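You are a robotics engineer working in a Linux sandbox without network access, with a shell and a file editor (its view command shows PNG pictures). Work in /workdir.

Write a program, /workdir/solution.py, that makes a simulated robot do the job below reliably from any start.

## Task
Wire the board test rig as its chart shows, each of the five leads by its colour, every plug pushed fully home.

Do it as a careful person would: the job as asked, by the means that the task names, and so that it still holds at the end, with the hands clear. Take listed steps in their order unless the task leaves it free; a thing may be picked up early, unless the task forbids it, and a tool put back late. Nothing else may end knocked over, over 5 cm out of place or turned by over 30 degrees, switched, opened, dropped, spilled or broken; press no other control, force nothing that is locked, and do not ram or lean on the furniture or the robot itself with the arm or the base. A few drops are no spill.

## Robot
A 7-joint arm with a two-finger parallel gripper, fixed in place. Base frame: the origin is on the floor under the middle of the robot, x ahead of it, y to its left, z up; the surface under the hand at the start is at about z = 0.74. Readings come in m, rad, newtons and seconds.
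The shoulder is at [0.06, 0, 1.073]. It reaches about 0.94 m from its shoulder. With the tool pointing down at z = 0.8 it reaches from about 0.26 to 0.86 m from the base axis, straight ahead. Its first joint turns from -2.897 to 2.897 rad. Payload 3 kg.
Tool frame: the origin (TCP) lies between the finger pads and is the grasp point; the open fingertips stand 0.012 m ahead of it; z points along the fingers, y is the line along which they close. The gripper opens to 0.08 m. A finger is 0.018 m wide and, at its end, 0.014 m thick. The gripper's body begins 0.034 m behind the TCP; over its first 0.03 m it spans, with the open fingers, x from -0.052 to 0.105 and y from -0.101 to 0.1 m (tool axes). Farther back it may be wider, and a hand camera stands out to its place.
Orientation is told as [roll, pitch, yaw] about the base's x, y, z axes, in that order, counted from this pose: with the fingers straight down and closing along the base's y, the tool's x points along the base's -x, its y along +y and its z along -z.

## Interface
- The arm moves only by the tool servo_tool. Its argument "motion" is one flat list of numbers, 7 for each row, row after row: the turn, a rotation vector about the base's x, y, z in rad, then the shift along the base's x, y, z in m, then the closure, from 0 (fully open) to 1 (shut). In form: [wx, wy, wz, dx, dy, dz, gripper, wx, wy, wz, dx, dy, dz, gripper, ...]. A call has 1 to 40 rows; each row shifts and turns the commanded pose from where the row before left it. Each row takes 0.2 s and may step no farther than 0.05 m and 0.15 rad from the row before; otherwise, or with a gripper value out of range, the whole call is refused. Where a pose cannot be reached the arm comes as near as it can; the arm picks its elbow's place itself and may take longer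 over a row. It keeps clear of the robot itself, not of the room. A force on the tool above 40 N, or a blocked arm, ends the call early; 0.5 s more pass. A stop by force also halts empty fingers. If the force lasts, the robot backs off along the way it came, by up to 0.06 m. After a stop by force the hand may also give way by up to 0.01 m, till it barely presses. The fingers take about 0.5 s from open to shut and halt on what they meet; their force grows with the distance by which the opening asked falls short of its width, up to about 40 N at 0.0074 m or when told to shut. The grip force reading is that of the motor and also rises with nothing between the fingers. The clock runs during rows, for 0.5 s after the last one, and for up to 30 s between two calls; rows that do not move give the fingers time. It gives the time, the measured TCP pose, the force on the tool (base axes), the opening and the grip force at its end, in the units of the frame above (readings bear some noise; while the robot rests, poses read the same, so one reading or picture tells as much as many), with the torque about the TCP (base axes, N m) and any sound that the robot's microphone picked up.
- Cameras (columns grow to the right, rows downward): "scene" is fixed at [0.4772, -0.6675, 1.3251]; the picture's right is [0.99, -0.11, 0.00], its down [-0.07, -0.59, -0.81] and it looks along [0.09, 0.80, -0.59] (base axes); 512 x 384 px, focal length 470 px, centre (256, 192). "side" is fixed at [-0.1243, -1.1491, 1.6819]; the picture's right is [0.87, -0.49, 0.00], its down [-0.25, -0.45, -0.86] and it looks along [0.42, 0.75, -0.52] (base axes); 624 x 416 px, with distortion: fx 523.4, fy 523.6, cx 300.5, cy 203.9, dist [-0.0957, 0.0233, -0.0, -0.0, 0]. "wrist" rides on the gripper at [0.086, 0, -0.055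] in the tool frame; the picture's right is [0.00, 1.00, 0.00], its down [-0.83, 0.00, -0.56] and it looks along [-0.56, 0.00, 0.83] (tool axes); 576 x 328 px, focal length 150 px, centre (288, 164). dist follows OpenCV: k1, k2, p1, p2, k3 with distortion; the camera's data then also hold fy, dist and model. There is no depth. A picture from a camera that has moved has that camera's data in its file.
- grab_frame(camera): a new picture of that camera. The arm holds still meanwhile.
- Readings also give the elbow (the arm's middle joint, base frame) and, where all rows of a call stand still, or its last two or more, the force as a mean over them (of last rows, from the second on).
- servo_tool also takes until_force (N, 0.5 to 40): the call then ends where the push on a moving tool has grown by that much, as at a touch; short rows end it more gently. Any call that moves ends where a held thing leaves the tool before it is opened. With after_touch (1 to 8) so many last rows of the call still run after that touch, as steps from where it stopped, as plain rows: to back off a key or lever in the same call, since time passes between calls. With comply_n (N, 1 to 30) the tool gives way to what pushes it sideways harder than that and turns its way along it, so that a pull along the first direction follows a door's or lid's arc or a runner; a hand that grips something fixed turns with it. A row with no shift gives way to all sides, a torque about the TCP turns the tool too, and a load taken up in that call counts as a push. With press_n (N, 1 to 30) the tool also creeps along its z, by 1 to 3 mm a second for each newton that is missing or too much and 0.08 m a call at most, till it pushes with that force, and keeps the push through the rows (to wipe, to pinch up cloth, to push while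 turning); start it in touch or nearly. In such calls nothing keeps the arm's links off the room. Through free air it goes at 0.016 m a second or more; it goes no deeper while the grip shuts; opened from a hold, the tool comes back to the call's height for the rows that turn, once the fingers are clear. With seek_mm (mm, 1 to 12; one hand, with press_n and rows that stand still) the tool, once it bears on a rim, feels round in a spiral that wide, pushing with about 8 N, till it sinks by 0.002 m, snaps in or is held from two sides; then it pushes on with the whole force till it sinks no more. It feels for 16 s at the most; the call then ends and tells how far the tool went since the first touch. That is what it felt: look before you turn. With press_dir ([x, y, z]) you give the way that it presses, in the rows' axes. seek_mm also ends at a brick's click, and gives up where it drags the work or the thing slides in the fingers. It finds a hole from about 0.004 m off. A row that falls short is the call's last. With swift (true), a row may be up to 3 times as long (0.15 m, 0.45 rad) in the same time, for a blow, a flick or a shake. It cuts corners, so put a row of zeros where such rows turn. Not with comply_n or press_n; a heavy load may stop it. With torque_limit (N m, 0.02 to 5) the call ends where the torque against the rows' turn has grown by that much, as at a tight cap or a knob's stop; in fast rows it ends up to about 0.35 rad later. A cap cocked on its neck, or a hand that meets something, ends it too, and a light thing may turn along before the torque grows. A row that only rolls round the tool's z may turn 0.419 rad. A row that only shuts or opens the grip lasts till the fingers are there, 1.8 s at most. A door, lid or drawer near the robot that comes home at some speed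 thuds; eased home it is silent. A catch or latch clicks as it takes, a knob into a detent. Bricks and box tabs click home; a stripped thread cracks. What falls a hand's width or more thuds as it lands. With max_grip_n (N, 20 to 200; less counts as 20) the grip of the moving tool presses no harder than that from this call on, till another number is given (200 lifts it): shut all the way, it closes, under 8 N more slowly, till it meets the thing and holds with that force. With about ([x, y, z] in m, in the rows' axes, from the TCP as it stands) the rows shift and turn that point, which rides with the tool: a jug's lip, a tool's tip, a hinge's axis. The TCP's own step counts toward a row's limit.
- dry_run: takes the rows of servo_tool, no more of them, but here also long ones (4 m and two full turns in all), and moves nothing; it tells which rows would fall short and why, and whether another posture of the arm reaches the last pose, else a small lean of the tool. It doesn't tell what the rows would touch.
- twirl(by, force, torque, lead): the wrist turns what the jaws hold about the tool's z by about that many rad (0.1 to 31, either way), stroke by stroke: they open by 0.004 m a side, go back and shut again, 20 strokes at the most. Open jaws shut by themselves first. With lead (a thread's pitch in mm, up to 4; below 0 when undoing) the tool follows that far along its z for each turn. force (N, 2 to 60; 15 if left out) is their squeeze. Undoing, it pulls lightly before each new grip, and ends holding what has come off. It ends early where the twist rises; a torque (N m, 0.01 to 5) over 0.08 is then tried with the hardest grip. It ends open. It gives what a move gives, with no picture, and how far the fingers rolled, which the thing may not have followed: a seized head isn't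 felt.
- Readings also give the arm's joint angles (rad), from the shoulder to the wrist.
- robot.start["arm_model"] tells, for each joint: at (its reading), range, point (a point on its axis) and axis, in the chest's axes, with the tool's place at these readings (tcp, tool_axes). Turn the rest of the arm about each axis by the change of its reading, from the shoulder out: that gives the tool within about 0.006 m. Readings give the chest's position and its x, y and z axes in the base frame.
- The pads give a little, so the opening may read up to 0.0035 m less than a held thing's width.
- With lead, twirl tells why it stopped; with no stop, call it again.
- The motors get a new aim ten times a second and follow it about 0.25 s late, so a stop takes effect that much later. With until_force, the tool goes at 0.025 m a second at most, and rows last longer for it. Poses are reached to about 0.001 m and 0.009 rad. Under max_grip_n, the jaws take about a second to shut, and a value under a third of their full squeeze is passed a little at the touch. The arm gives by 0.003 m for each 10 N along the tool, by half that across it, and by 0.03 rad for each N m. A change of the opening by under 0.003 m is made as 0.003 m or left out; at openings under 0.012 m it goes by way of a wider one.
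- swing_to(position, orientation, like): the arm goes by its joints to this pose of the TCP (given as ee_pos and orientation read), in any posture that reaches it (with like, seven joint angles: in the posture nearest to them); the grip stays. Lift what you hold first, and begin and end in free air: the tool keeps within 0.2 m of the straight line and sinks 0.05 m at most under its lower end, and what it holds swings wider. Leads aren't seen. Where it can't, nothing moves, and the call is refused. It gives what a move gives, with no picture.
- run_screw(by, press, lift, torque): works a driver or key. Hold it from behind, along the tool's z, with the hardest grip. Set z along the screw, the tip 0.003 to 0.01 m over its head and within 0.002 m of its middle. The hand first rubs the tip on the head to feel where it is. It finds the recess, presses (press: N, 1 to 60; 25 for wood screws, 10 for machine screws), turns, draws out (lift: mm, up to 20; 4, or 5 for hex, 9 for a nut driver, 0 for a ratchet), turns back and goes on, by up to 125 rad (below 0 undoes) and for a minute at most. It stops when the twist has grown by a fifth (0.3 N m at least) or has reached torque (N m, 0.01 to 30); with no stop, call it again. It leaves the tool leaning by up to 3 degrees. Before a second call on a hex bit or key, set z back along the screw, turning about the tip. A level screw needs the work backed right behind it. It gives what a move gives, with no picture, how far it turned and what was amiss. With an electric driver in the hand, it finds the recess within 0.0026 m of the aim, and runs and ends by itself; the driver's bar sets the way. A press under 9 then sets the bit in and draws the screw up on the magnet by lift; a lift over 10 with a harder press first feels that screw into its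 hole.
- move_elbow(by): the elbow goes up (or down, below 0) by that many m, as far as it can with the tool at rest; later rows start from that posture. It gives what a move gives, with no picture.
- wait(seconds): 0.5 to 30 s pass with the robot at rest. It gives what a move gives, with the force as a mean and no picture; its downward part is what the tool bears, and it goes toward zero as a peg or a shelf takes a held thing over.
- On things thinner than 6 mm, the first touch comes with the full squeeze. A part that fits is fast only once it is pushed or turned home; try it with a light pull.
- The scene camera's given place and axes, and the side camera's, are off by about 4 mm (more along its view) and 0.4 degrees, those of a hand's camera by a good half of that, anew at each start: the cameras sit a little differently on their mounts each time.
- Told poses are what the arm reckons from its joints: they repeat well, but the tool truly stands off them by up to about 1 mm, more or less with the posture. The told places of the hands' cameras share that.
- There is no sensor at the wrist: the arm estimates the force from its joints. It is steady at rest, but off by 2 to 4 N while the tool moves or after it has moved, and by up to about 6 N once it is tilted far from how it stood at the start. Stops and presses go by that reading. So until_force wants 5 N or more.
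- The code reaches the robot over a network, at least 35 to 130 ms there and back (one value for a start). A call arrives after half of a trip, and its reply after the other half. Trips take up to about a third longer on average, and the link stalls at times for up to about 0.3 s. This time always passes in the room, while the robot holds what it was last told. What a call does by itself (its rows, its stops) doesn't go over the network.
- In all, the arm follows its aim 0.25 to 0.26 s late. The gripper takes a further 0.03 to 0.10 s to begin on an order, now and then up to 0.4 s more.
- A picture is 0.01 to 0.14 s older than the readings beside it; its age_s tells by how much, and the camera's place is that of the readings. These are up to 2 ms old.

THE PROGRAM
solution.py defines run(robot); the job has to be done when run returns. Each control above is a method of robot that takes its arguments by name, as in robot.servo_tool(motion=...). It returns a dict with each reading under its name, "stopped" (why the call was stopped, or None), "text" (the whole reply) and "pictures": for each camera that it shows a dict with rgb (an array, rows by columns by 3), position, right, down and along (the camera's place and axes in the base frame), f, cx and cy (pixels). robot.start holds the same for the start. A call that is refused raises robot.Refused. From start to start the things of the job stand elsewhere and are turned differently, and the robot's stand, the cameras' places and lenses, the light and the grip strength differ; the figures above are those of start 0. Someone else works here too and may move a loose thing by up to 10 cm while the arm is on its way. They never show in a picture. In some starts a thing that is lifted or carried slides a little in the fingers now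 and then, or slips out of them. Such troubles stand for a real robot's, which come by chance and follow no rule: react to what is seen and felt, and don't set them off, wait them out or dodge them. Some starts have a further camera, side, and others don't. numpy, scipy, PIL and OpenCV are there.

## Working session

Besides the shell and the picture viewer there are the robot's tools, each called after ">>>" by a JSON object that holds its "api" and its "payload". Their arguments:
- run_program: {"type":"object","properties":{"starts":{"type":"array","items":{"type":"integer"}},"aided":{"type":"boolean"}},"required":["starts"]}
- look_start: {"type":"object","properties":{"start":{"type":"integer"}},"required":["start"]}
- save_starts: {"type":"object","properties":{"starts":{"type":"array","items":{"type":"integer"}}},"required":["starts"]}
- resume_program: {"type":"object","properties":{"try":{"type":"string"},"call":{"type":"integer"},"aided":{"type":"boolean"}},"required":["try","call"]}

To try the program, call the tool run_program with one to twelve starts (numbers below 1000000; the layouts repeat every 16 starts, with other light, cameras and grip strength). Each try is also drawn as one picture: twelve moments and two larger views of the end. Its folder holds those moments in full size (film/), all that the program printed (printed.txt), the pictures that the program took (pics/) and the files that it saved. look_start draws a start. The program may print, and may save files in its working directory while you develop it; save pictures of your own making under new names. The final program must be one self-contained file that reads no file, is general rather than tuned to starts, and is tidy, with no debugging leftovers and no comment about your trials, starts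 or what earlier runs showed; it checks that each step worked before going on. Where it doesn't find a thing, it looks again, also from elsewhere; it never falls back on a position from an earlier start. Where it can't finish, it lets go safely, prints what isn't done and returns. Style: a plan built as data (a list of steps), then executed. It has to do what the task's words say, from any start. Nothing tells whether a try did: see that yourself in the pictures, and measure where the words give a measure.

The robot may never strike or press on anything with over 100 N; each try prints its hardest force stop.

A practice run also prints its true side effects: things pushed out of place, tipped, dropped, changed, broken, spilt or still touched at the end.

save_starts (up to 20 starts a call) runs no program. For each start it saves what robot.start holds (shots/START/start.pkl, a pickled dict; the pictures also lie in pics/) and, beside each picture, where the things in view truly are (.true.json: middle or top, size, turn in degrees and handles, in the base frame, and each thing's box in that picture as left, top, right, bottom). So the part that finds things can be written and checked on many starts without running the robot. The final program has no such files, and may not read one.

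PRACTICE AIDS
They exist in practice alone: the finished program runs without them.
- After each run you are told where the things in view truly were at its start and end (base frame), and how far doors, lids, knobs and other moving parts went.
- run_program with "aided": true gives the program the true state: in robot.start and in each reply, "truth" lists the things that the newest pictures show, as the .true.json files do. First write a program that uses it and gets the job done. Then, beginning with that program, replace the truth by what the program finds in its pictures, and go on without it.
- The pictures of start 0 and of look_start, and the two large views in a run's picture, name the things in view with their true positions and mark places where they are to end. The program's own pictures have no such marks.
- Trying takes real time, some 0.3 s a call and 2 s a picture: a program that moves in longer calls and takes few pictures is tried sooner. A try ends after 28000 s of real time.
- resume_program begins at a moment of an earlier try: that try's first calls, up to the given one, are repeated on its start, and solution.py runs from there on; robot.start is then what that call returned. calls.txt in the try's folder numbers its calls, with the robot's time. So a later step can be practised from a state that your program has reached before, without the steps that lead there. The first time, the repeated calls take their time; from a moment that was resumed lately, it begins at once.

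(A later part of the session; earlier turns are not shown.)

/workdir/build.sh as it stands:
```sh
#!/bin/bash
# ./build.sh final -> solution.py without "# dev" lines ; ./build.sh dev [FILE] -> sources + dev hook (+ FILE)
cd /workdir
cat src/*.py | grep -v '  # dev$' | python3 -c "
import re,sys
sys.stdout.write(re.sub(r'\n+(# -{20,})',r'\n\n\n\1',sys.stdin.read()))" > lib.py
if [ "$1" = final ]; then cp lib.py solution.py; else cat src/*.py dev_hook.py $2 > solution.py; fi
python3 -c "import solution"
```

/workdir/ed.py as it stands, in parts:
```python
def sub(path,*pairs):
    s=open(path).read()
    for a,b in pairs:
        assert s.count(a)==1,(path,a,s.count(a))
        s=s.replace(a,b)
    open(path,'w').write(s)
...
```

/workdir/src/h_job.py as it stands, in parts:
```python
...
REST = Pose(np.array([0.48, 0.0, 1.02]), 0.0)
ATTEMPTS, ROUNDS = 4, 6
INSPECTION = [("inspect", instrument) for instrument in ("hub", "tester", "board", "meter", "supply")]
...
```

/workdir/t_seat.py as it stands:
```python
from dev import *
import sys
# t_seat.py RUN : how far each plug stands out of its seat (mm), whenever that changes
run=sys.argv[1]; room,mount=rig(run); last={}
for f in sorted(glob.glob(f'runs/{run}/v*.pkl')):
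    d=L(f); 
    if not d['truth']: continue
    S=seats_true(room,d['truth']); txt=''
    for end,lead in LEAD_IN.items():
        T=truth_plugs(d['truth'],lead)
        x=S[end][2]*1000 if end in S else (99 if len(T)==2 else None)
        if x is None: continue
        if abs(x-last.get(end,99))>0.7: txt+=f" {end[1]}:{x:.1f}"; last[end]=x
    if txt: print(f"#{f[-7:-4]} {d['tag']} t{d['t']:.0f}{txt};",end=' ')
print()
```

```bash
cd /workdir && sed -n 245,312p src/h_job.py; cat src/g_eyes.py
```

```text
class Wiring:
    """The steps of the job, and the skills that they are made of."""

    def __init__(self, robot):
        self.arm = Arm(robot)
        self.room = self.eyes = self.planner = self.held = None
        self.verified, self.strained = set(), set()
        self.fruitless_picks = 0

    def plugs_in(self):
        return len(self.room.seated) if self.room else 0

    def seated_ends(self, lead):
        return [end for end in lead.ends if end in self.room.seated]

    def note_strain(self):
        """After a stop by force, note the plugs that may have been pulled at: those near, and the held lead's."""
        if self.room and self.arm.stopped:
            self.strained.update(end for end, seat in self.room.seated.items()
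                                 if np.linalg.norm(seat.middle - self.arm.point) < 0.2
                                 or self.held and end in self.held.lead.ends)

    def lower_beside(self, goal, tip_gap):
        """Bring the open fingers down to goal. Gives whether they got there without meeting anything."""
        arm, table = self.arm, self.room.table
        goal = goal.shifted(UP * max(0.0, table + tip_gap - fingertips(goal)))
        arm.go(goal.shifted(UP * HOVER))
        arm.go(goal.shifted(UP * 0.015), step=0.01)
        arm.settle(goal.shifted(UP * 0.008))
        if fingertips(goal) < table + 0.003:
            for _ in range(2):
                arm.move(goal.shifted(-UP * 0.006), step=0.0012, until_force=5)
                print('    touch', round((fingertips(arm.pose) - table) * 1000, 1))  # dev
                free = fingertips(arm.pose) < table + 0.0025
                if free:
                    break
            arm.settle(goal.at_height(arm.point[2] + tip_gap - 0.0004))
        else:
            free = arm.move(goal, step=0.002, until_force=6)
            arm.settle(goal if free else goal.at_height(arm.point[2] + 0.001))
        return free

    def pick_up(self, grasp):
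        """Grip the part and note how it sits in the fingers. Gives whether it is a plug that is held squarely."""
        arm, lead, part = self.arm, grasp.lead, grasp.part
        way = self.planner.way_to(grasp)
        if not way:
            raise Trouble("there is no way to the plug")
        self.planner.note_try(grasp)
        arm.width = grasp.jaws + 0.004 * (part.middle[2] - self.room.table > part.kind.body[2] / 2 + 0.001)
        arm.go(*way)
        if part.kind != CABLE:
            part = self.eyes.confirm(grasp)
        self.fruitless_picks += 1
        free = self.lower_beside(grasp.hold.pose_for(part), 0.0005 if part.kind == CABLE else TIP_GAP)
        if not free:
            self.planner.note_try(grasp)
        if fingertips(arm.pose) > part.middle[2] + part.kind.body[2] / 2 - 0.002:
            raise Trouble("the fingers did not get down beside the plug")
        arm.grip(0.0)
        print('    grip', arm.opening, arm.robot.last['grip_force'])  # dev
        if not arm.is_holding():
            raise Trouble("the fingers closed on nothing")
        felt = as_felt(part, [self.room.seat(end).kind for end in lead.ends], arm.opening)
        self.held = replace(grasp, part=felt or part, hold=grasp.hold.as_gripped(arm, felt or part))
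        return bool(free and felt)



# ---------------------------------------------------------------- looking over the bench

OVERVIEWS = (
    [((-80, left, 0), 0, 22) for left in (-390, -230, -70, 90)],
    [((depth, left, 0), side, 25) for left, side in ((-420, 40), (-220, -30), (-20, 30), (200, -30))
     for depth in (-20, -230)])
SURE, LIKELY, FAINT = 0.66, 0.45, 0.3


@dataclass(frozen=True)
class Sighting:
    """A plug, or a piece of cable that lies behind (m) its plug, with the pictures that show it and how surely.

    Covered tells how much of the lead's end (m) would have to be drawn out from under another lead.
    A piece with a skew is given as it will lie once the closing fingers have turned it by that much.
    """
    lead: Lead
    part: Plug
    pictures: list = ()
    score: float = 0.0
    behind: float = 0.0
    covered: float = 0.0
    tangled: bool = False
    skew: float = 0.0

    @property
    def jaws(self):
        """How far the fingers have to be open to go round the part."""
        return max(self.part.kind.body[1] + 0.009, 0.016) + 0.015 * abs(self.skew)


class Eyes:
    """Finds plugs with the wrist camera, and remembers the newest pictures of the bench."""

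    def __init__(self, arm, room):
        self.arm, self.room = arm, room
        self.wide = []

    def pictures(self, sights, distance, floor):
        """Pictures of (target, side, slant) in turn, as far as the arm can take them."""
        self.arm.width = FULL_OPENING
        views = [look_at(self.arm, self.room, target, self.room.row.yaw + rad(side), rad(slant), distance, floor)
                 for target, side, slant in sights]
        return [Picture(view, self.room) for view in views if view]

    def look_closely(self, target):
        near = self.pictures([(target, -45, 30), (target, 0, 8), (target, 45, 30)], 0.2, 0.12)
        return near if len(near) > 1 else near + self.wide

    def is_loose(self, plug):
        """Whether this is neither a plug in its socket nor a socket's coloured ring."""
        sockets = [self.room.seat((name, socket)) for name, model in INSTRUMENTS.items() for socket in model.sockets]
        return (all(np.linalg.norm(plug.middle - seat.middle) > 0.014 for seat in self.room.seated.values())
                and all(np.linalg.norm(plug.middle - seat.shoulder) > 0.011 for seat in sockets))

    def read(self, pictures, lead, guess, kinds):
        plug = identify(pictures, lead, guess, kinds, self.room.table)
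        return Sighting(lead, plug, pictures, sureness(pictures, lead, plug))

    def distinct(self, sightings, least):
        """The sightings that may be loose plugs, the surest first and each plug once."""
        kept = []
        for seen in sorted(sightings, key=lambda seen: -seen.score):
            if seen.score > least and self.is_loose(seen.part) and all(
                    np.linalg.norm(seen.part.middle - other.part.middle) > 0.009 for other in kept):
                kept.append(seen)
        return kept

    def overview(self, lead, kind, sights, least):
        """Take new pictures of the whole bench. Gives the likeliest of the lead's plugs in them."""
        sights = [(self.room.row.point(place), side, slant) for place, side, slant in sights]
        if np.linalg.norm(sights[0][0] - self.arm.point) > np.linalg.norm(sights[-1][0] - self.arm.point):
            sights.reverse()
        pictures = self.pictures(sights, 0.28, 0.19)
        if len(pictures) < 2:
            raise Trouble("there is no way to look over the bench")
        self.wide = pictures
        sightings = [self.read(self.wide, lead, Plug.about(kind, middle, yaw), [kind])
                     for middle, yaw in thick_spots(self.wide, lead, self.room)]
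        return [seen.part for seen in self.distinct(sightings, least)[:4]]

    def find(self, lead):
        """The lead's loose plugs, the nearest to the rig first. If none is seen for sure, the likeliest."""
        self.arm.robot.tag = 'find ' + lead.name  # dev
        kinds = [self.room.seat(end).kind for end in lead.ends if end not in self.room.seated]
        found, sure, least = [], [], FAINT if len(kinds) == 2 else LIKELY
        for sights in OVERVIEWS:
            guesses = self.overview(lead, kinds[0], sights, least)
            while guesses and len(sure) < len(kinds):
                guesses.sort(key=lambda guess, first=guesses[0]: np.linalg.norm(guess.middle - first.middle) > 0.07)
                group = [guess for guess in guesses[:len(kinds) - len(sure)]
                         if np.linalg.norm(guess.middle - guesses[0].middle) <= 0.07]
                del guesses[:len(group)]
                near = self.look_closely(np.mean([guess.middle for guess in group], axis=0))
                found += [self.read(near, lead, guess, set(kinds)) for guess in group]
                for seen in found[-len(group):]: self.arm.robot.note(lead, seen.part, f'find {seen.score:.2f}')  # dev
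                sure = self.distinct(found, SURE)
            if sure:
                break
        plugs = sorted(sure or self.distinct(found, least)[:1], key=lambda seen: self.room.gap(seen.part.middle))
        return [replace(seen, covered=covered_length(seen.pictures, lead, seen.part, self.trace(seen)),
                        tangled=self.is_tangled(seen)) for seen in plugs]

    def trace(self, seen):
        return trace_cable(seen.pictures + self.wide, seen.lead, seen.part, 0.55 * seen.lead.length, self.room.table)

    def cable_behind(self, seen):
        """Pieces of cable that lead to this plug, to be pinched squarely or askew."""
        return [replace(seen, part=Plug.about(CABLE, piece.middle, piece.yaw + skew), skew=skew,
                        behind=along + seen.part.kind.body[0])
                for along, piece in cable_pieces(seen.pictures + self.wide, seen.lead, self.trace(seen))[::2]
                for skew in np.radians((0, 45, -45))]

    def confirm(self, seen):
        """Look at the plug from just above it. Gives its pose, if it still lies where it was seen."""
        self.arm.robot.tag = 'hover ' + seen.lead.name  # dev
        picture = Picture(self.arm.look(), self.room)
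        alone = sureness([picture], seen.lead, seen.part)
        self.arm.robot.note(seen.lead, seen.part, f'hover {alone:.2f}')  # dev
        if Evidence([picture], seen.lead, seen.part).patches and alone < 0.55 * seen.score:
            raise Trouble("the plug is no longer where it was")
        return read_plug(Evidence([*seen.pictures, picture], seen.lead, seen.part), [seen.part], self.room.table)

    def clutter(self, pictures, points, plug, leads=CHART.values()):
        """Which of the points (a 2-D array) all the pictures show as taken by these leads, this plug aside."""
        least, count = 1.0, 0
        for picture in pictures:
            view = picture.view
            shown = view.sample(picture.bench.astype(np.float32), points) > 0.7
            shown &= ~Box.around(plug).is_hit(view.place, points - view.place, 0.002)
            value = view.sample(picture.any_of(leads), points)
            least, count = np.minimum(least, np.where(shown, value, 1.0)), count + shown
        return (least > 0.45) & (count >= 2)

    def in_fingers_way(self, grasp):
        """How many square millimetres of other leads lie where the fingers would come down and close."""
        plug, pose = grasp.part, grasp.pose
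        ahead, left = heading(pose.yaw), pose.axes[:, 1]
        corners = pose.point + np.array([(x, 0, z) for x in (-0.009, 0.009) for z in (0.012, -0.02)]) @ pose.axes.T
        lowest = corners[corners[:, 2].argmin()]
        lying = Plug.about(CABLE, plug.middle, plug.yaw - grasp.skew) if grasp.skew else plug
        beside = span(plug.kind.body[1] / 2 + 0.003, grasp.jaws / 2 + 0.015, MM)
        area = 0
        for height in (0.002, 0.007, 0.014, 0.024):
            rise = self.room.table + height + 0.003 - lowest[2]
            if rise > 0:
                level = [(corner - pose.point) @ ahead for corner in corners if corner[2] < lowest[2] + rise]
                along = span(min(level) - min(rise, 0.005), max(level) + min(rise, 0.005), MM)
                origin = np.array([*pose.point[:2], self.room.table + height])
                points = plane(origin, ahead, left, along, np.concatenate([-beside, beside]))
                area = max(area, int(self.clutter(grasp.pictures, points, lying).sum()))
        return area

    def is_tangled(self, seen):
        """Whether more of the plug's own lead lies round its front, and might be lifted with it."""
        plug = seen.part
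        (length, width, height), pin = plug.kind.body, plug.kind.pin[0]
        whole = replace(plug, shoulder=plug.point(pin), kind=replace(plug.kind, body=(length + pin, width, height)))
        ahead, beside = span(-0.7 * length, pin + 0.006, MM), span(-width / 2 - 0.009, width / 2 + 0.009, MM)
        planes = (plane(plug.shoulder + UP * rise, plug.axes[:, 0], heading(plug.yaw + math.pi / 2), ahead, beside)
                  for rise in (-0.003, 0.002, 0.007))
        return any(self.clutter(seen.pictures, points, whole, [seen.lead]).sum() > 9 for points in planes)

    def is_fenced_in(self, seen):
        """Whether a finished lead hangs between the part and the open bench, where the fingers would hook it."""
        leads = [lead for lead in CHART.values() if all(end in self.room.seated for end in lead.ends)]
        foot = np.array([*seen.part.middle[:2], self.room.table])
        points = plane(foot, -self.room.row.axes[:, 0], UP, span(0.0, 0.14, 0.0015), span(0.02, 0.11, 0.0015))
        return bool(leads) and self.clutter(seen.pictures, points, seen.part, leads).sum() > 1

    def crowding(self, seen, depths, lefts):
        """For a grid of places (mm, in the row's axes), the share of the bench round them that other leads take."""
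        row, cell = self.room.row, 2
        points = plane(row.foot + UP * 0.003, *row.axes.T[:2], span(-400, 0, cell) * MM, span(-600, 400, cell) * MM)
        taken = self.clutter(self.wide, points, seen.part, all_but(seen.lead))
        share = ndimage.gaussian_filter(taken.astype(float), 25 / cell)
        return share[np.ix_((np.array(depths) + 400) // cell, (np.array(lefts) + 600) // cell)]

    def bench_free(self, place, plug):
        """Whether no lead, the given plug aside, lies round this place."""
        points = plane(place.middle * (1, 1, 0) + UP * (self.room.table + 0.003), place.axes[:, 0], place.axes[:, 1],
                       span(-0.026, 0.03, 0.002), span(-0.03, 0.03, 0.002))
        return self.clutter(self.wide, points, plug).sum() < 4

    def doubtful(self, ends):
        """Those of these neighbouring sockets in which the plug is not seen to be home."""
        self.arm.robot.tag = 'check ' + ends[0][0]  # dev
        upright = self.room.seated[ends[0]].dip > 0
        target = np.mean([self.room.seated[end].middle for end in ends], axis=0)
        doubtful, pictures = ends, []
        for sides in ((-30, 30), (0,)):
            if doubtful:
                pictures += self.pictures([(target, side, 62 if upright else 25) for side in sides], 0.17, 0.15)
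                doubtful = [end for end in doubtful if not looks_home(pictures, LEAD_IN[end], self.room.seated[end])]
        return doubtful
```

```bash
cd /workdir && cp -r src src_042 && python3 - <<'E'
from ed import sub
sub('src/h_job.py',("ATTEMPTS, ROUNDS = 4, 6","ATTEMPTS, ROUNDS = 6, 6"))
E
./build.sh dev && cat rep.sh chk.py && cat dev_hook.py | head -80
```

```text
#!/bin/bash
# rep.sh RUNNUMBER : summary of each start
cd /workdir
for d in runs/$1_start*; do r=$(basename $d); echo "== $r $(grep -c 'aside \[' $d/printed.txt) asides; $(grep -h 'END' $d/printed.txt) $(grep -h 'Not done\|All ten' $d/printed.txt)"; python3 t_seat.py $r | sed 's/#[0-9]* [a-z]* [a-z]* //g'; grep "Trouble\|stop\]\|short\]\|Error" $d/printed.txt | cut -c1-160; grep "look " $d/printed.txt | awk '$4<0.5||$6>1.6'; done
import sys,numpy as np
# usage: chk.py "start: x y z; ..." in the order red,red,yellow,yellow,black,black,white wide,white small,blue wide,blue small (mm)
T={'-':(684,378,766),'+':(684,302,766),'A':(683,219,787),'COM':(683,190,787),'BAT+':(691,78,779),'BAT-':(691,40,779),'USB':(662,-12,753),'OUT':(673,-113,753),'IN':(672,-157,753),'5V':(673,-235,754)}
for arg in sys.argv[1:]:
    name,rest=arg.split(':'); P=np.array([[float(x) for x in p.split()] for p in rest.split(';')])
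    lab=[]
    for k,(a,b) in enumerate((('+','A'),('BAT+','COM'),('-','BAT-'))):
        lab+=[a,b] if P[2*k,2]<P[2*k+1,2] else [b,a]
    lab+=['5V','IN','OUT','USB']
    Q=np.array([T[l] for l in lab],float); best=None
    for yaw in (0,45):
        c,s=np.cos(np.radians(yaw)),np.sin(np.radians(yaw)); R=np.array([[c,-s,0],[s,c,0],[0,0,1]])
        d=P@R-Q; up=Q[:,2]>770; off=np.array([d[up,0].mean(),d[:,1].mean(),0]); d-=off
        if best is None or abs(d).sum()<abs(best).sum(): best=d
    print(name,'out:',' '.join(f"{l} {(d[2] if T[l][2]>770 else -d[0]):.1f}" for l,d in zip(lab,best)),'| max side %.1f'%abs(best[:,1]).max())

import pickle as _pk, time as _time
np.set_printoptions(precision=4,suppress=True,linewidth=200)
class _Spy:
    def __init__(s,r): s._r=r; s.start=r.start; s.Refused=r.Refused; s.n=0; s.last=r.start; s.truth=r.start.get('truth'); s.tag=''
    def __getattr__(s,k):
        f=getattr(s._r,k)
        def g(**a):
            d=f(**a)
            if k=='grab_frame':
                s.truth=d.get('truth'); P=d['pictures'][a['camera']]
                _pk.dump(dict(P=P,p=s.last['ee_pos'],ori=s.last['orientation'],o=s.last['opening'],q=s.last['joint angles'],truth=s.truth,tag=s.tag,t=s.last['clock']),open(f'v{s.n:03d}.pkl','wb')); s.n+=1
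            elif 'ee_pos' in d:
                s.last=d
                if d['stopped'] and ('as much as was asked' not in d['stopped'] or a.get('until_force',0)>7): print('    [stop]',d['clock'],d['stopped'][:60],d['force'],d['ee_pos'])
            return d
        return g

def truth_plugs(truth,lead):
    out=[]
    for t in truth or ():
        if t['name'].startswith(lead.name) and 'plug' in t['name']:
            kind=PLUG_KINDS['banana' if 'banana' in t['name'] else 'wide' if 'wide' in t['name'] else 'small']
            p=Plug(kind,np.array(t['centre']),rad(t['yaw']+90),rad(90-t['tilt']))
            out.append(p.shifted(p.axes[:,0]*(kind.body[0]+0.008-kind.pin[0])/2))
    return out
def centre(p): return p.point((p.kind.pin[0]-p.kind.body[0]-0.008)/2)
def _note(s,lead,p,txt):
    T=truth_plugs(s.truth,lead); row=s.w.room.row; out=''
    if T:
        t=min(T,key=lambda t:np.linalg.norm(centre(t)-centre(p)))
        out=f"true-est {((centre(t)-centre(p))@p.axes*1000).round(1).tolist()} yaw {math.degrees(wrap(t.yaw-p.yaw)):.0f} dip {math.degrees(t.dip):.0f}{'' if t.kind==p.kind else ' KIND'}"
    print(f"    {txt} {p.kind.name} {((p.middle-row.foot)@row.axes*1000).round().astype(int).tolist()} y{math.degrees(wrap(p.yaw-row.yaw)):.0f} d{math.degrees(p.dip):.0f} r{math.degrees(p.roll):.0f} #{s.n-1}",out)

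_Spy.note=_note
```

>>> {"api": "run_program", "payload": {"starts": [176,177,178,179,180,181], "aided": true}}

```text
start 176: the program ran to its end; ended at 1642 s after 1437 calls; force stops 0; side effects: none; picture: runs/043_start176/film.png
truly, at the start (base frame, m): red test lead middle [0.512, 0.359, 0.743]; red banana plug middle [0.489, 0.262, 0.746], turned 179.0 degrees; red banana plug middle [0.531, 0.261, 0.746], turned 179.0 degrees; yellow test lead middle [0.467, 0.023, 0.743]; yellow banana plug middle [0.458, 0.128, 0.746], turned -7.0 degrees; yellow banana plug middle [0.5, 0.123, 0.746], turned -7.0 degrees; black test lead middle [0.59, 0.277, 0.742]; black banana plug middle [0.601, 0.125, 0.746], turned -168.0 degrees; black banana plug middle [0.642, 0.134, 0.746], turned -168.0 degrees; white usb lead middle [0.462, -0.226, 0.742]; white wide usb plug middle [0.474, -0.129, 0.744], turned -20.0 degrees; white small usb plug middle [0.514, -0.144, 0.744], turned -20.0 degrees; blue usb lead middle [0.569, -0.185, 0.742]; blue wide usb plug middle [0.583, -0.085, 0.744], turned -20.0 degrees; blue small usb plug middle [0.622, -0.099, 0.744], turned -20.0 degrees
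truly, at the end (base frame, m): red test lead middle [0.622, 0.252, 0.794]; red banana plug middle [0.683, 0.219, 0.787], turned 91.0 degrees; red banana plug middle [0.684, 0.302, 0.766], turned -90.0 degrees; yellow test lead middle [0.735, 0.136, 0.831]; yellow banana plug middle [0.683, 0.19, 0.787], turned -135.0 degrees; yellow banana plug middle [0.691, 0.078, 0.779], turned 90.0 degrees; black test lead middle [0.669, 0.187, 0.779]; black banana plug middle [0.684, 0.378, 0.766], turned 91.0 degrees; black banana plug middle [0.691, 0.04, 0.779], turned 91.0 degrees; white usb lead middle [0.588, -0.205, 0.747]; white wide usb plug middle [0.673, -0.235, 0.754], turned -90.0 degrees; white small usb plug middle [0.672, -0.157, 0.753], turned -90.0 degrees; blue usb lead middle [0.579, -0.066, 0.747]; blue wide usb plug middle [0.673, -0.113, 0.753], turned -90.0 degrees; blue small usb plug middle [0.662, -0.012, 0.753], turned -90.0 degrees
                                                                                                                                                                                                                                                                                                                                                                                                                                                                                                                                                                                                                                                                                                                                                                                                                                                                                                                                                                                                                                                                                                                                                                                                                                                                                                                                                                                                                                                                                         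                                                                                                                                                                                                                                                                                                                                                                                                                                                                                                                                                                                                                                                                                                                                                                                                                                                                                                                                                                                                                                                                                                         .

start 177: the program ran to its end; ended at 1295 s after 1130 calls; force stops 0; side effects: none; picture: runs/043_start177/film.png
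truly, at the start (base frame, m): red test lead middle [0.329, 0.381, 0.743]; red banana plug middle [0.338, 0.281, 0.746], turned -162.0 degrees; red banana plug middle [0.378, 0.294, 0.746], turned -162.0 degrees; yellow test lead middle [0.503, 0.206, 0.743]; yellow banana plug middle [0.461, 0.302, 0.746], turned 12.0 degrees; yellow banana plug middle [0.502, 0.311, 0.746], turned 12.0 degrees; black test lead middle [0.377, 0.493, 0.742]; black banana plug middle [0.503, 0.408, 0.746], turned -116.0 degrees; black banana plug middle [0.521, 0.446, 0.746], turned -116.0 degrees; white usb lead middle [0.676, 0.055, 0.742]; white wide usb plug middle [0.631, 0.141, 0.744], turned 15.0 degrees; white small usb plug middle [0.672, 0.152, 0.744], turned 15.0 degrees; blue usb lead middle [0.747, 0.151, 0.742]; blue wide usb plug middle [0.675, 0.222, 0.744], turned 34.0 degrees; blue small usb plug middle [0.71, 0.245, 0.744], turned 33.0 degrees
truly, at the end (base frame, m): red test lead middle [0.442, 0.512, 0.79]; red banana plug middle [0.505, 0.532, 0.787], turned 136.0 degrees; red banana plug middle [0.447, 0.591, 0.766], turned -45.0 degrees; yellow test lead middle [0.598, 0.507, 0.842]; yellow banana plug middle [0.525, 0.511, 0.787], turned -93.0 degrees; yellow banana plug middle [0.61, 0.438, 0.779], turned 135.0 degrees; black test lead middle [0.485, 0.489, 0.773]; black banana plug middle [0.637, 0.411, 0.779], turned 135.0 degrees; black banana plug middle [0.393, 0.645, 0.766], turned -45.0 degrees; white usb lead middle [0.743, 0.163, 0.747]; white wide usb plug middle [0.819, 0.203, 0.754], turned -45.0 degrees; white small usb plug middle [0.763, 0.258, 0.753], turned -45.0 degrees; blue usb lead middle [0.634, 0.256, 0.747]; blue wide usb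 plug middle [0.732, 0.289, 0.753], turned -45.0 degrees; blue small usb plug middle [0.653, 0.354, 0.753], turned -45.0 degrees
                                                                                                                                                                                                                                                                                                                                                                                                                                                                                                                                                                                                                                                                                                                                                                                                                                                                                                                                                                                                                                                                                                                                                                                                                                                                                                                                                                                                                                                                                                                                                                                                                                                                                                                                                                                                                                                                                                                                                                                                                                                                                                                                                                                                                                                                                                                                                               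                                                                                                                                                                                                                                   .

start 178: the program ran to its end; ended at 1875 s after 1550 calls; force stops 0; side effects: none; picture: runs/043_start178/film.png
truly, at the start (base frame, m): red test lead middle [0.308, 0.487, 0.743]; red banana plug middle [0.339, 0.392, 0.746], turned -150.0 degrees; red banana plug middle [0.375, 0.413, 0.746], turned -150.0 degrees; yellow test lead middle [0.505, 0.451, 0.743]; yellow banana plug middle [0.428, 0.523, 0.746], turned 35.0 degrees; yellow banana plug middle [0.463, 0.548, 0.746], turned 35.0 degrees; black test lead middle [0.453, 0.531, 0.744]; black banana plug middle [0.509, 0.387, 0.746], turned -136.0 degrees; black banana plug middle [0.54, 0.416, 0.746], turned -137.0 degrees; white usb lead middle [0.737, 0.201, 0.742]; white wide usb plug middle [0.64, 0.207, 0.744], turned 74.0 degrees; white small usb plug middle [0.652, 0.248, 0.744], turned 74.0 degrees; blue usb lead middle [0.713, 0.344, 0.742]; blue wide usb plug middle [0.617, 0.357, 0.744], turned 80.0 degrees; blue small usb plug middle [0.624, 0.398, 0.744], turned 80.0 degrees
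truly, at the end (base frame, m): red test lead middle [0.453, 0.584, 0.773]; red banana plug middle [0.505, 0.603, 0.787], turned 136.0 degrees; red banana plug middle [0.447, 0.662, 0.766], turned -45.0 degrees; yellow test lead middle [0.588, 0.562, 0.794]; yellow banana plug middle [0.61, 0.508, 0.779], turned 135.0 degrees; yellow banana plug middle [0.525, 0.582, 0.787], turned 180.0 degrees; black test lead middle [0.49, 0.56, 0.778]; black banana plug middle [0.393, 0.715, 0.766], turned -45.0 degrees; black banana plug middle [0.637, 0.482, 0.779], turned 136.0 degrees; white usb lead middle [0.733, 0.238, 0.747]; white wide usb plug middle [0.819, 0.274, 0.754], turned -45.0 degrees; white small usb plug middle [0.763, 0.329, 0.753], turned -45.0 degrees; blue usb lead middle [0.642, 0.324, 0.746]; blue wide usb plug middle [0.732, 0.36, 0.753], turned -45.0 degrees; blue small usb plug middle [0.654, 0.424, 0.753], turned -44.0 degrees
                                                                                                                                                                                                                                                                                                                                                                                                                                                                                                                                                                                                                                                                                                                                                                                                                                                                                                                                                                                                                                                                                                                                                                                                                                                                                                                                                                                                                                                                                              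                                                                                                                                                                                                                                                                                                                                                                                                                                                                                                                                                                                                                                                                                                                                                                                                                                                                                                                                                                                                                                                                                                    .

start 179: the program ran to its end; ended at 1486 s after 1248 calls; force stops 0; side effects: none; picture: runs/043_start179/film.png
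truly, at the start (base frame, m): red test lead middle [0.453, 0.173, 0.743]; red banana plug middle [0.419, 0.078, 0.746], turned 173.0 degrees; red banana plug middle [0.461, 0.073, 0.746], turned 172.0 degrees; yellow test lead middle [0.474, -0.093, 0.743]; yellow banana plug middle [0.402, -0.016, 0.746], turned 31.0 degrees; yellow banana plug middle [0.438, 0.006, 0.746], turned 31.0 degrees; black test lead middle [0.576, 0.049, 0.742]; black banana plug middle [0.582, -0.103, 0.746], turned -170.0 degrees; black banana plug middle [0.624, -0.095, 0.746], turned -170.0 degrees; white usb lead middle [0.498, -0.309, 0.742]; white wide usb plug middle [0.485, -0.213, 0.744], turned -5.0 degrees; white small usb plug middle [0.527, -0.217, 0.744], turned -5.0 degrees; blue usb lead middle [0.599, -0.33, 0.742]; blue wide usb plug middle [0.589, -0.229, 0.744], turned -6.0 degrees; blue small usb plug middle [0.63, -0.233, 0.744], turned -6.0 degrees
truly, at the end (base frame, m): red test lead middle [0.632, 0.145, 0.776]; red banana plug middle [0.683, 0.119, 0.787], turned 90.0 degrees; red banana plug middle [0.684, 0.202, 0.766], turned -90.0 degrees; yellow test lead middle [0.736, 0.037, 0.832]; yellow banana plug middle [0.683, 0.09, 0.787], turned -136.0 degrees; yellow banana plug middle [0.691, -0.022, 0.779], turned 91.0 degrees; black test lead middle [0.648, 0.101, 0.78]; black banana plug middle [0.684, 0.278, 0.766], turned -90.0 degrees; black banana plug middle [0.691, -0.06, 0.779], turned 92.0 degrees; white usb lead middle [0.585, -0.296, 0.747]; white wide usb plug middle [0.673, -0.335, 0.754], turned -90.0 degrees; white small usb plug middle [0.672, -0.257, 0.753], turned -90.0 degrees; blue usb lead middle [0.587, -0.18, 0.747]; blue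 wide usb plug middle [0.673, -0.213, 0.753], turned -90.0 degrees; blue small usb plug middle [0.662, -0.112, 0.753], turned -90.0 degrees
                                                                                                                                                                                                                                                                                                                                                                                                                                                                                                                                                                                                                                                                                                                                                                                                                                                                                                                                                                                                                                                                                                                                                                                                                                                                                                                                                                                                                                                                                                                                                                                                                                                                                                                                                                                                                                                                                                                                                                                                                                                                                                                                                                                                                                                                                                                                                    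                                                                                                                                                                                                                                              .

start 180: the program ran to its end; ended at 1335 s after 1146 calls; force stops 0; side effects: none; picture: runs/043_start180/film.png
truly, at the start (base frame, m): red test lead middle [0.222, 0.414, 0.743]; red banana plug middle [0.311, 0.369, 0.746], turned -104.0 degrees; red banana plug middle [0.322, 0.41, 0.746], turned -104.0 degrees; yellow test lead middle [0.504, 0.329, 0.743]; yellow banana plug middle [0.442, 0.376, 0.746], turned 29.0 degrees; yellow banana plug middle [0.479, 0.397, 0.746], turned 29.0 degrees; black test lead middle [0.289, 0.549, 0.742]; black banana plug middle [0.39, 0.435, 0.746], turned -130.0 degrees; black banana plug middle [0.417, 0.467, 0.746], turned -130.0 degrees; white usb lead middle [0.691, 0.204, 0.742]; white wide usb plug middle [0.596, 0.221, 0.744], turned 67.0 degrees; white small usb plug middle [0.612, 0.26, 0.744], turned 67.0 degrees; blue usb lead middle [0.611, 0.227, 0.744]; blue wide usb plug middle [0.542, 0.299, 0.744], turned 31.0 degrees; blue small usb plug middle [0.579, 0.32, 0.744], turned 31.0 degrees
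truly, at the end (base frame, m): red test lead middle [0.38, 0.585, 0.776]; red banana plug middle [0.434, 0.602, 0.787], turned 136.0 degrees; red banana plug middle [0.376, 0.662, 0.766], turned -45.0 degrees; yellow test lead middle [0.479, 0.571, 0.829]; yellow banana plug middle [0.455, 0.582, 0.787], turned -179.0 degrees; yellow banana plug middle [0.539, 0.509, 0.779], turned 135.0 degrees; black test lead middle [0.42, 0.565, 0.777]; black banana plug middle [0.322, 0.715, 0.766], turned -45.0 degrees; black banana plug middle [0.566, 0.482, 0.779], turned 134.0 degrees; white usb lead middle [0.672, 0.234, 0.747]; white wide usb plug middle [0.748, 0.274, 0.754], turned -45.0 degrees; white small usb plug middle [0.693, 0.329, 0.753], turned -45.0 degrees; blue usb lead middle [0.578, 0.326, 0.747]; blue wide usb plug middle [0.662, 0.36, 0.753], turned -45.0 degrees; blue small usb plug middle [0.583, 0.424, 0.753], turned -45.0 degrees
                                                                                                                                                                                                                                                                                                                                                                                                                                                                                                                                                                                                                                                                                                                                                                                                                                                                                                                                                                                                                                                                                                                                                                                                                                                                                                                                                                                                                                                                                            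                                                                                                                                                                                                                                                                                                                                                                                                                                                                                                                                                                                                                                                                                                                                                                                                                                                                                                                                                                                                                                                                                                      .

start 181: the program ran to its end; ended at 2070 s after 1669 calls; force stops 0; side effects: none; picture: runs/043_start181/film.png
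truly, at the start (base frame, m): red test lead middle [0.297, 0.467, 0.743]; red banana plug middle [0.347, 0.381, 0.746], turned -138.0 degrees; red banana plug middle [0.378, 0.409, 0.746], turned -138.0 degrees; yellow test lead middle [0.479, 0.269, 0.743]; yellow banana plug middle [0.387, 0.32, 0.746], turned 50.0 degrees; yellow banana plug middle [0.414, 0.352, 0.746], turned 50.0 degrees; black test lead middle [0.358, 0.536, 0.742]; black banana plug middle [0.497, 0.475, 0.746], turned -106.0 degrees; black banana plug middle [0.509, 0.516, 0.746], turned -106.0 degrees; white usb lead middle [0.67, 0.134, 0.742]; white wide usb plug middle [0.604, 0.205, 0.744], turned 30.0 degrees; white small usb plug middle [0.64, 0.226, 0.744], turned 30.0 degrees; blue usb lead middle [0.649, 0.374, 0.742]; blue wide usb plug middle [0.565, 0.431, 0.744], turned 44.0 degrees; blue small usb plug middle [0.596, 0.46, 0.744], turned 44.0 degrees
truly, at the end (base frame, m): red test lead middle [0.414, 0.62, 0.776]; red banana plug middle [0.469, 0.638, 0.787], turned 135.0 degrees; red banana plug middle [0.412, 0.697, 0.766], turned -45.0 degrees; yellow test lead middle [0.564, 0.615, 0.838]; yellow banana plug middle [0.49, 0.617, 0.787], turned -90.0 degrees; yellow banana plug middle [0.575, 0.544, 0.779], turned 135.0 degrees; black test lead middle [0.456, 0.599, 0.78]; black banana plug middle [0.358, 0.751, 0.766], turned -45.0 degrees; black banana plug middle [0.602, 0.517, 0.779], turned 135.0 degrees; white usb lead middle [0.706, 0.27, 0.748]; white wide usb plug middle [0.783, 0.309, 0.754], turned -45.0 degrees; white small usb plug middle [0.728, 0.364, 0.753], turned -45.0 degrees; blue usb lead middle [0.666, 0.366, 0.749]; blue wide usb plug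 middle [0.697, 0.395, 0.753], turned 135.0 degrees; blue small usb plug middle [0.618, 0.46, 0.753], turned 135.0 degrees
                                                                                                                                                                                                                                                                                                                                                                                                                                                                                                                                                                                                                                                                                                                                                                                                                                                                                                                                                                                                                                                                                                                                                                                                                                                                                                                                                                                                                                                                                                                                                                                                                                                                                                                                                                                                                                                                                                                                                                                                                                                                                                                                                                                                                                                                                                                                                                     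                                                                                                                                                                                                                             .
```

```bash
cd /workdir && ./rep.sh 043
```

```text
== 043_start176 4 asides; END 1641.5  All ten plugs are home.
t324 -:1.0; t448 +:0.9; t533 A:-1.1; t718 BAT+:-1.0; t808 COM:-1.1; t919 USB:1.0; t992 OUT:0.8; t1069 IN:0.7; t1146 5V:0.8; t1564 BAT-:-1.0; 
Trouble in step ('connect_last', 'black'): the plug did not go in
== 043_start177 2 asides; END 1294.8  All ten plugs are home.
t240 -:-0.5; t363 +:-0.7; t464 A:-0.7; t584 BAT+:-0.5; t686 COM:-0.7; t794 USB:-0.3; t869 OUT:0.9; t941 IN:-0.2; t1084 5V:-0.1; t1236 BAT-:-0.5; 
== 043_start178 10 asides; END 1874.5  All ten plugs are home.
t486 -:0.2; t609 +:0.0; t696 A:-1.0; t898 BAT+:-0.9; t1096 COM:-1.0; t1208 USB:0.0; t1285 OUT:0.8; t1506 IN:-0.2; t1651 5V:0.0; t1812 -:0.9 BAT-:-0.9; 
== 043_start179 4 asides; END 1486.3  All ten plugs are home.
t263 -:-1.5; t459 +:-1.6; t545 A:-0.2; t746 BAT+:0.2; t837 COM:-0.2; t946 USB:-0.6; t1023 OUT:-0.9; t1105 5V:-1.0; t1244 IN:-0.9; t1405 BAT-:0.2; 
== 043_start180 2 asides; END 1334.5  All ten plugs are home.
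t178 -:0.7; t296 +:0.6; t382 A:-0.5; t565 BAT+:-0.3; t643 COM:-0.5; t750 USB:0.7; t827 OUT:0.7; t996 IN:-0.3; t1072 5V:0.8; t1247 BAT-:-0.3; t1318 -:1.4; 
    look yellow n3 0.72 out 4.0
    look yellow n2 0.71 out 2.5
    look yellow n3 0.71 out 2.5
== 043_start181 7 asides; END 2069.8  All ten plugs are home.
t189 -:-1.2; t381 +:-0.4; t442 +:-1.1; t471 A:0.2; t671 BAT+:0.4; t786 COM:0.2; t959 OUT:-0.1; t1025 OUT:99.0; t1426 USB:-0.1; t1505 IN:-0.3; t1589 5V:0.9; t1823 OUT:0.6; t2004 BAT-:0.4; 
Trouble in step ('connect', 'blue', 0, 1): the fingers did not get down beside the plug
Trouble in step ('inspect', 'tester'): the plug is not in its socket
    look white n2 0.86 out 2.5
    look white n3 0.86 out 2.5
    look blue n2 -48.99 out 12.0
    look blue n3 -48.99 out 12.0
    look white n2 0.87 out 2.0
```

>>> {"api": "run_program", "payload": {"starts": [182,183,184,185,186,187], "aided": true}}

```text
start 182: the program ran to its end; ended at 1500 s after 1218 calls; force stops 0; side effects: none; picture: runs/044_start182/film.png
truly, at the start (base frame, m): red test lead middle [0.288, 0.566, 0.743]; red banana plug middle [0.32, 0.472, 0.746], turned -150.0 degrees; red banana plug middle [0.356, 0.493, 0.746], turned -150.0 degrees; yellow test lead middle [0.448, 0.185, 0.743]; yellow banana plug middle [0.382, 0.266, 0.746], turned 28.0 degrees; yellow banana plug middle [0.419, 0.286, 0.746], turned 27.0 degrees; black test lead middle [0.391, 0.584, 0.742]; black banana plug middle [0.459, 0.449, 0.746], turned -145.0 degrees; black banana plug middle [0.494, 0.473, 0.746], turned -145.0 degrees; white usb lead middle [0.664, 0.171, 0.744]; white wide usb plug middle [0.57, 0.195, 0.744], turned 64.0 degrees; white small usb plug middle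 [0.59, 0.232, 0.744], turned 63.0 degrees; blue usb lead middle [0.681, 0.235, 0.743]; blue wide usb plug middle [0.619, 0.317, 0.744], turned 27.0 degrees; blue small usb plug middle [0.656, 0.331, 0.744], turned 24.0 degrees
truly, at the end (base frame, m): red test lead middle [0.404, 0.547, 0.793]; red banana plug middle [0.469, 0.567, 0.787], turned 136.0 degrees; red banana plug middle [0.411, 0.626, 0.766], turned -45.0 degrees; yellow test lead middle [0.564, 0.547, 0.833]; yellow banana plug middle [0.49, 0.547, 0.787], turned -90.0 degrees; yellow banana plug middle [0.575, 0.473, 0.779], turned 132.0 degrees; black test lead middle [0.456, 0.521, 0.773]; black banana plug middle [0.602, 0.446, 0.779], turned 135.0 degrees; black banana plug middle [0.358, 0.68, 0.766], turned -45.0 degrees; white usb lead middle [0.698, 0.201, 0.749]; white wide usb plug middle [0.783, 0.238, 0.754], turned -45.0 degrees; white small usb plug middle [0.728, 0.294, 0.753], turned -45.0 degrees; blue usb lead middle [0.621, 0.287, 0.747]; blue wide usb plug middle [0.697, 0.325, 0.753], turned -45.0 degrees; blue small usb plug middle [0.618, 0.389, 0.753], turned -45.0 degrees
                                                                                                                                                                                                                                                                                                                                                                                                                                                                                                                                                                                                                                                                                                                                                                                                                                                                                                                                                                                                                                                                                                                                                                                                                                                        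                                                                                                                                                                                                                                                                                                                                                                                                                                                                                                                                                                                                                                                                                                                                                                                                                                                                                                                                                                                                                                                                                                                                                                                                                                                                                                                                          .

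start 183: the program ran to its end; ended at 1457 s after 1235 calls; force stops 0; side effects: none; picture: runs/044_start183/film.png
truly, at the start (base frame, m): red test lead middle [0.388, 0.145, 0.743]; red banana plug middle [0.417, 0.049, 0.746], turned -151.0 degrees; red banana plug middle [0.454, 0.069, 0.746], turned -151.0 degrees; yellow test lead middle [0.52, -0.029, 0.743]; yellow banana plug middle [0.519, 0.076, 0.746], turned -11.0 degrees; yellow banana plug middle [0.56, 0.068, 0.746], turned -11.0 degrees; black test lead middle [0.597, 0.131, 0.742]; black banana plug middle [0.576, -0.02, 0.746], turned -180.0 degrees; black banana plug middle [0.618, -0.02, 0.746], turned -180.0 degrees; white usb lead middle [0.492, -0.29, 0.742]; white wide usb plug middle [0.514, -0.196, 0.744], turned -26.0 degrees; white small usb plug middle [0.552, -0.214, 0.744], turned -26.0 degrees; blue usb lead middle [0.597, -0.271, 0.742]; blue wide usb plug middle [0.603, -0.169, 0.744], turned -15.0 degrees; blue small usb plug middle [0.643, -0.181, 0.744], turned -15.0 degrees
truly, at the end (base frame, m): red test lead middle [0.638, 0.191, 0.774]; red banana plug middle [0.683, 0.169, 0.787], turned 94.0 degrees; red banana plug middle [0.684, 0.252, 0.766], turned -90.0 degrees; yellow test lead middle [0.686, 0.069, 0.793]; yellow banana plug middle [0.683, 0.14, 0.787], turned -136.0 degrees; yellow banana plug middle [0.691, 0.028, 0.779], turned 89.0 degrees; black test lead middle [0.653, 0.188, 0.775]; black banana plug middle [0.684, 0.328, 0.766], turned -90.0 degrees; black banana plug middle [0.691, -0.01, 0.779], turned 90.0 degrees; white usb lead middle [0.59, -0.26, 0.747]; white wide usb plug middle [0.673, -0.285, 0.754],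 turned -90.0 degrees; white small usb plug middle [0.672, -0.207, 0.753], turned -90.0 degrees; blue usb lead middle [0.58, -0.116, 0.747]; blue wide usb plug middle [0.673, -0.163, 0.753], turned -90.0 degrees; blue small usb plug middle [0.662, -0.062, 0.753], turned -90.0 degrees
                                                                                                                                                                                                                                                                                                                                                                                                                                                                                                                                                                                                                                                                                                                                                                                                                                                                                                                                                                                                                                                                                                                                                                                                                                                                                                                                                                                                                                                                                                                                                                                                                                                                                                                                                                                                                                                                                                                                                                                                                                                                                                                                                                                                   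                                                                                                                                                                                                                                                                                                                                                                                               .

start 184: the program ran to its end; ended at 1973 s after 1583 calls; force stops 0; side effects: none; picture: runs/044_start184/film.png
truly, at the start (base frame, m): red test lead middle [0.577, 0.176, 0.743]; red banana plug middle [0.529, 0.088, 0.746], turned 163.0 degrees; red banana plug middle [0.569, 0.076, 0.746], turned 163.0 degrees; yellow test lead middle [0.475, -0.109, 0.743]; yellow banana plug middle [0.439, -0.01, 0.746], turned 8.0 degrees; yellow banana plug middle [0.481, -0.004, 0.746], turned 8.0 degrees; black test lead middle [0.623, 0.066, 0.742]; black banana plug middle [0.592, -0.083, 0.746], turned 176.0 degrees; black banana plug middle [0.634, -0.086, 0.746], turned 176.0 degrees; white usb lead middle [0.532, -0.429, 0.742]; white wide usb plug middle [0.523, -0.332, 0.744], turned -7.0 degrees; white small usb plug middle [0.565, -0.338, 0.744], turned -7.0 degrees; blue usb lead middle [0.606, -0.408, 0.742]; blue wide usb plug middle [0.614, -0.307, 0.744], turned -17.0 degrees; blue small usb plug middle [0.655, -0.319, 0.744], turned -17.0 degrees
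truly, at the end (base frame, m): red test lead middle [0.654, 0.086, 0.776]; red banana plug middle [0.684, 0.152, 0.766], turned -90.0 degrees; red banana plug middle [0.683, 0.069, 0.787], turned 90.0 degrees; yellow test lead middle [0.732, -0.015, 0.841]; yellow banana plug middle [0.683, 0.04, 0.787], turned -136.0 degrees; yellow banana plug middle [0.691, -0.072, 0.779], turned 90.0 degrees; black test lead middle [0.645, 0.08, 0.789]; black banana plug middle [0.691, -0.11, 0.779], turned -89.0 degrees; black banana plug middle [0.684, 0.228, 0.766], turned 90.0 degrees; white usb lead middle [0.585, -0.347, 0.747]; white wide usb plug middle [0.673, -0.385, 0.754], turned -90.0 degrees; white small usb plug middle [0.672, -0.307, 0.753], turned -90.0 degrees; blue usb lead middle [0.58, -0.219, 0.747]; blue wide usb plug middle [0.673, -0.263, 0.753], turned -90.0 degrees; blue small usb plug middle [0.662, -0.162, 0.753], turned -90.0 degrees
                                                                                                                                                                                                                                                                                                                                                                                                                                                                                                                                                                                                                                                                                                                                                                                                                                                                                                                                                                                                                                                                                                                                                                                                                                                                                                                                                                                                                                                                                       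                                                                                                                                                                                                                                                                                                                                                                                                                                                                                                                                                                                                                                                                                                                                                                                                                                                                                                                                                                                                                                                                                                           .

start 185: the program ran to its end; ended at 1622 s after 1380 calls; force stops 0; side effects: none; picture: runs/044_start185/film.png
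truly, at the start (base frame, m): red test lead middle [0.56, 0.336, 0.744]; red banana plug middle [0.523, 0.244, 0.746], turned 162.0 degrees; red banana plug middle [0.491, 0.281, 0.746], turned 117.0 degrees; yellow test lead middle [0.482, -0.093, 0.743]; yellow banana plug middle [0.482, 0.012, 0.746], turned -11.0 degrees; yellow banana plug middle [0.523, 0.003, 0.746], turned -11.0 degrees; black test lead middle [0.605, 0.244, 0.743]; black banana plug middle [0.581, 0.096, 0.746], turned 174.0 degrees; black banana plug middle [0.623, 0.092, 0.746], turned 179.0 degrees; white usb lead middle [0.51, -0.247, 0.742]; white wide usb plug middle [0.509, -0.15, 0.744], turned -12.0 degrees; white small usb plug middle [0.55, -0.159, 0.744], turned -12.0 degrees; blue usb lead middle [0.655, -0.328, 0.742]; blue wide usb plug middle [0.608, -0.239, 0.744], turned 19.0 degrees; blue small usb plug middle [0.648, -0.226, 0.744], turned 19.0 degrees
truly, at the end (base frame, m): red test lead middle [0.621, 0.203, 0.783]; red banana plug middle [0.684, 0.252, 0.766], turned -89.0 degrees; red banana plug middle [0.683, 0.169, 0.787], turned 97.0 degrees; yellow test lead middle [0.732, 0.086, 0.842]; yellow banana plug middle [0.683, 0.14, 0.787], turned -136.0 degrees; yellow banana plug middle [0.691, 0.028, 0.779], turned 91.0 degrees; black test lead middle [0.634, 0.154, 0.773]; black banana plug middle [0.691, -0.01, 0.779], turned 91.0 degrees; black banana plug middle [0.684, 0.328, 0.766], turned -90.0 degrees; white usb lead middle [0.587, -0.252, 0.747]; white wide usb plug middle [0.673, -0.285, 0.754], turned -90.0 degrees; white small usb plug middle [0.672, -0.207, 0.753], turned -90.0 degrees; blue usb lead middle [0.586, -0.129, 0.746]; blue wide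 usb plug middle [0.673, -0.163, 0.753], turned -90.0 degrees; blue small usb plug middle [0.662, -0.062, 0.753], turned -90.0 degrees
                                                                                                                                                                                                                                                                                                                                                                                                                                                                                                                                                                                                                                                                                                                                                                                                                                                                                                                                                                                                                                                                                                                                                                                                                                                                                                                                                                                                                                                                                                                                                                                                                                                                                                                                                                                                                                                                                                                                                                                                                                                                                                                                                                                                                                                                                                                                                         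                                                                                                                                                                                                                                         .

start 186: the program ran to its end; ended at 1557 s after 1325 calls; force stops 0; side effects: none; picture: runs/044_start186/film.png
truly, at the start (base frame, m): red test lead middle [0.248, 0.453, 0.743]; red banana plug middle [0.317, 0.38, 0.746], turned -125.0 degrees; red banana plug middle [0.341, 0.415, 0.746], turned -125.0 degrees; yellow test lead middle [0.469, 0.328, 0.744]; yellow banana plug middle [0.412, 0.418, 0.746], turned 5.0 degrees; yellow banana plug middle [0.454, 0.422, 0.746], turned 5.0 degrees; black test lead middle [0.278, 0.632, 0.742]; black banana plug middle [0.386, 0.525, 0.746], turned -127.0 degrees; black banana plug middle [0.411, 0.558, 0.746], turned -127.0 degrees; white usb lead middle [0.568, 0.225, 0.742]; white wide usb plug middle [0.478, 0.262, 0.744], turned 55.0 degrees; white small usb plug middle [0.503, 0.296, 0.744], turned 55.0 degrees; blue usb lead middle [0.622, 0.324, 0.742]; blue wide usb plug middle [0.525, 0.355, 0.744], turned 61.0 degrees; blue small usb plug middle [0.546, 0.391, 0.744], turned 61.0 degrees
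truly, at the end (base frame, m): red test lead middle [0.334, 0.619, 0.792]; red banana plug middle [0.399, 0.638, 0.787], turned 135.0 degrees; red banana plug middle [0.341, 0.697, 0.766], turned -45.0 degrees; yellow test lead middle [0.488, 0.592, 0.848]; yellow banana plug middle [0.419, 0.617, 0.787], turned -90.0 degrees; yellow banana plug middle [0.504, 0.544, 0.779], turned 135.0 degrees; black test lead middle [0.384, 0.594, 0.774]; black banana plug middle [0.531, 0.517, 0.779], turned 136.0 degrees; black banana plug middle [0.287, 0.751, 0.766], turned -45.0 degrees; white usb lead middle [0.624, 0.274, 0.747]; white wide usb plug middle [0.713, 0.309, 0.754], turned -45.0 degrees; white small usb plug middle [0.657, 0.364, 0.753], turned -45.0 degrees; blue usb lead middle [0.538, 0.359, 0.746]; blue wide usb plug middle [0.626, 0.396, 0.753], turned -45.0 degrees; blue small usb plug middle [0.548, 0.46, 0.753], turned -44.0 degrees
                                                                                                                                                                                                                                                                                                                                                                                                                                                                                                                                                                                                                                                                                                                                                                                                                                                                                                                                                                                                                                                                                                                                                                                                                                                                                                                                                                                                                                                                                           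                                                                                                                                                                                                                                                                                                                                                                                                                                                                                                                                                                                                                                                                                                                                                                                                                                                                                                                                                                                                                                                                                                       .

start 187: the program ran to its end; ended at 1449 s after 1232 calls; force stops 0; side effects: none; picture: runs/044_start187/film.png
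truly, at the start (base frame, m): red test lead middle [0.327, 0.63, 0.743]; red banana plug middle [0.36, 0.535, 0.746], turned -149.0 degrees; red banana plug middle [0.395, 0.557, 0.746], turned -149.0 degrees; yellow test lead middle [0.538, 0.321, 0.743]; yellow banana plug middle [0.482, 0.41, 0.746], turned 21.0 degrees; yellow banana plug middle [0.521, 0.425, 0.746], turned 21.0 degrees; black test lead middle [0.365, 0.615, 0.745]; black banana plug middle [0.476, 0.515, 0.746], turned -123.0 degrees; black banana plug middle [0.499, 0.55, 0.746], turned -123.0 degrees; white usb lead middle [0.646, 0.198, 0.742]; white wide usb plug middle [0.593, 0.279, 0.744], turned 20.0 degrees; white small usb plug middle [0.633, 0.294, 0.744], turned 20.0 degrees; blue usb lead middle [0.676, 0.302, 0.742]; blue wide usb plug middle [0.599, 0.369, 0.744], turned 37.0 degrees; blue small usb plug middle [0.633, 0.394, 0.744], turned 37.0 degrees
truly, at the end (base frame, m): red test lead middle [0.408, 0.618, 0.779]; red banana plug middle [0.469, 0.638, 0.787], turned 136.0 degrees; red banana plug middle [0.412, 0.697, 0.766], turned -45.0 degrees; yellow test lead middle [0.562, 0.61, 0.848]; yellow banana plug middle [0.49, 0.617, 0.787], turned -90.0 degrees; yellow banana plug middle [0.575, 0.544, 0.779], turned 135.0 degrees; black test lead middle [0.433, 0.595, 0.772]; black banana plug middle [0.602, 0.517, 0.779], turned 135.0 degrees; black banana plug middle [0.358, 0.751, 0.766], turned -45.0 degrees; white usb lead middle [0.694, 0.275, 0.747]; white wide usb plug middle [0.783, 0.309, 0.754], turned -45.0 degrees; white small usb plug middle [0.728, 0.364, 0.753], turned -45.0 degrees; blue usb lead middle [0.624, 0.358, 0.747]; blue wide usb plug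 middle [0.697, 0.396, 0.753], turned -45.0 degrees; blue small usb plug middle [0.618, 0.46, 0.753], turned -45.0 degrees
                                                                                                                                                                                                                                                                                                                                                                                                                                                                                                                                                                                                                                                                                                                                                                                                                                                                                                                                                                                                                                                                                                                                                                                                                                                                                                                                                                                                                                                                                                                                                                                                                                                                                                                                                                                                                                                                                                                                                                                                                                                                                                                                                                                                                                                                                                                                                                     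                                                                                                                                                                                                                             .
```

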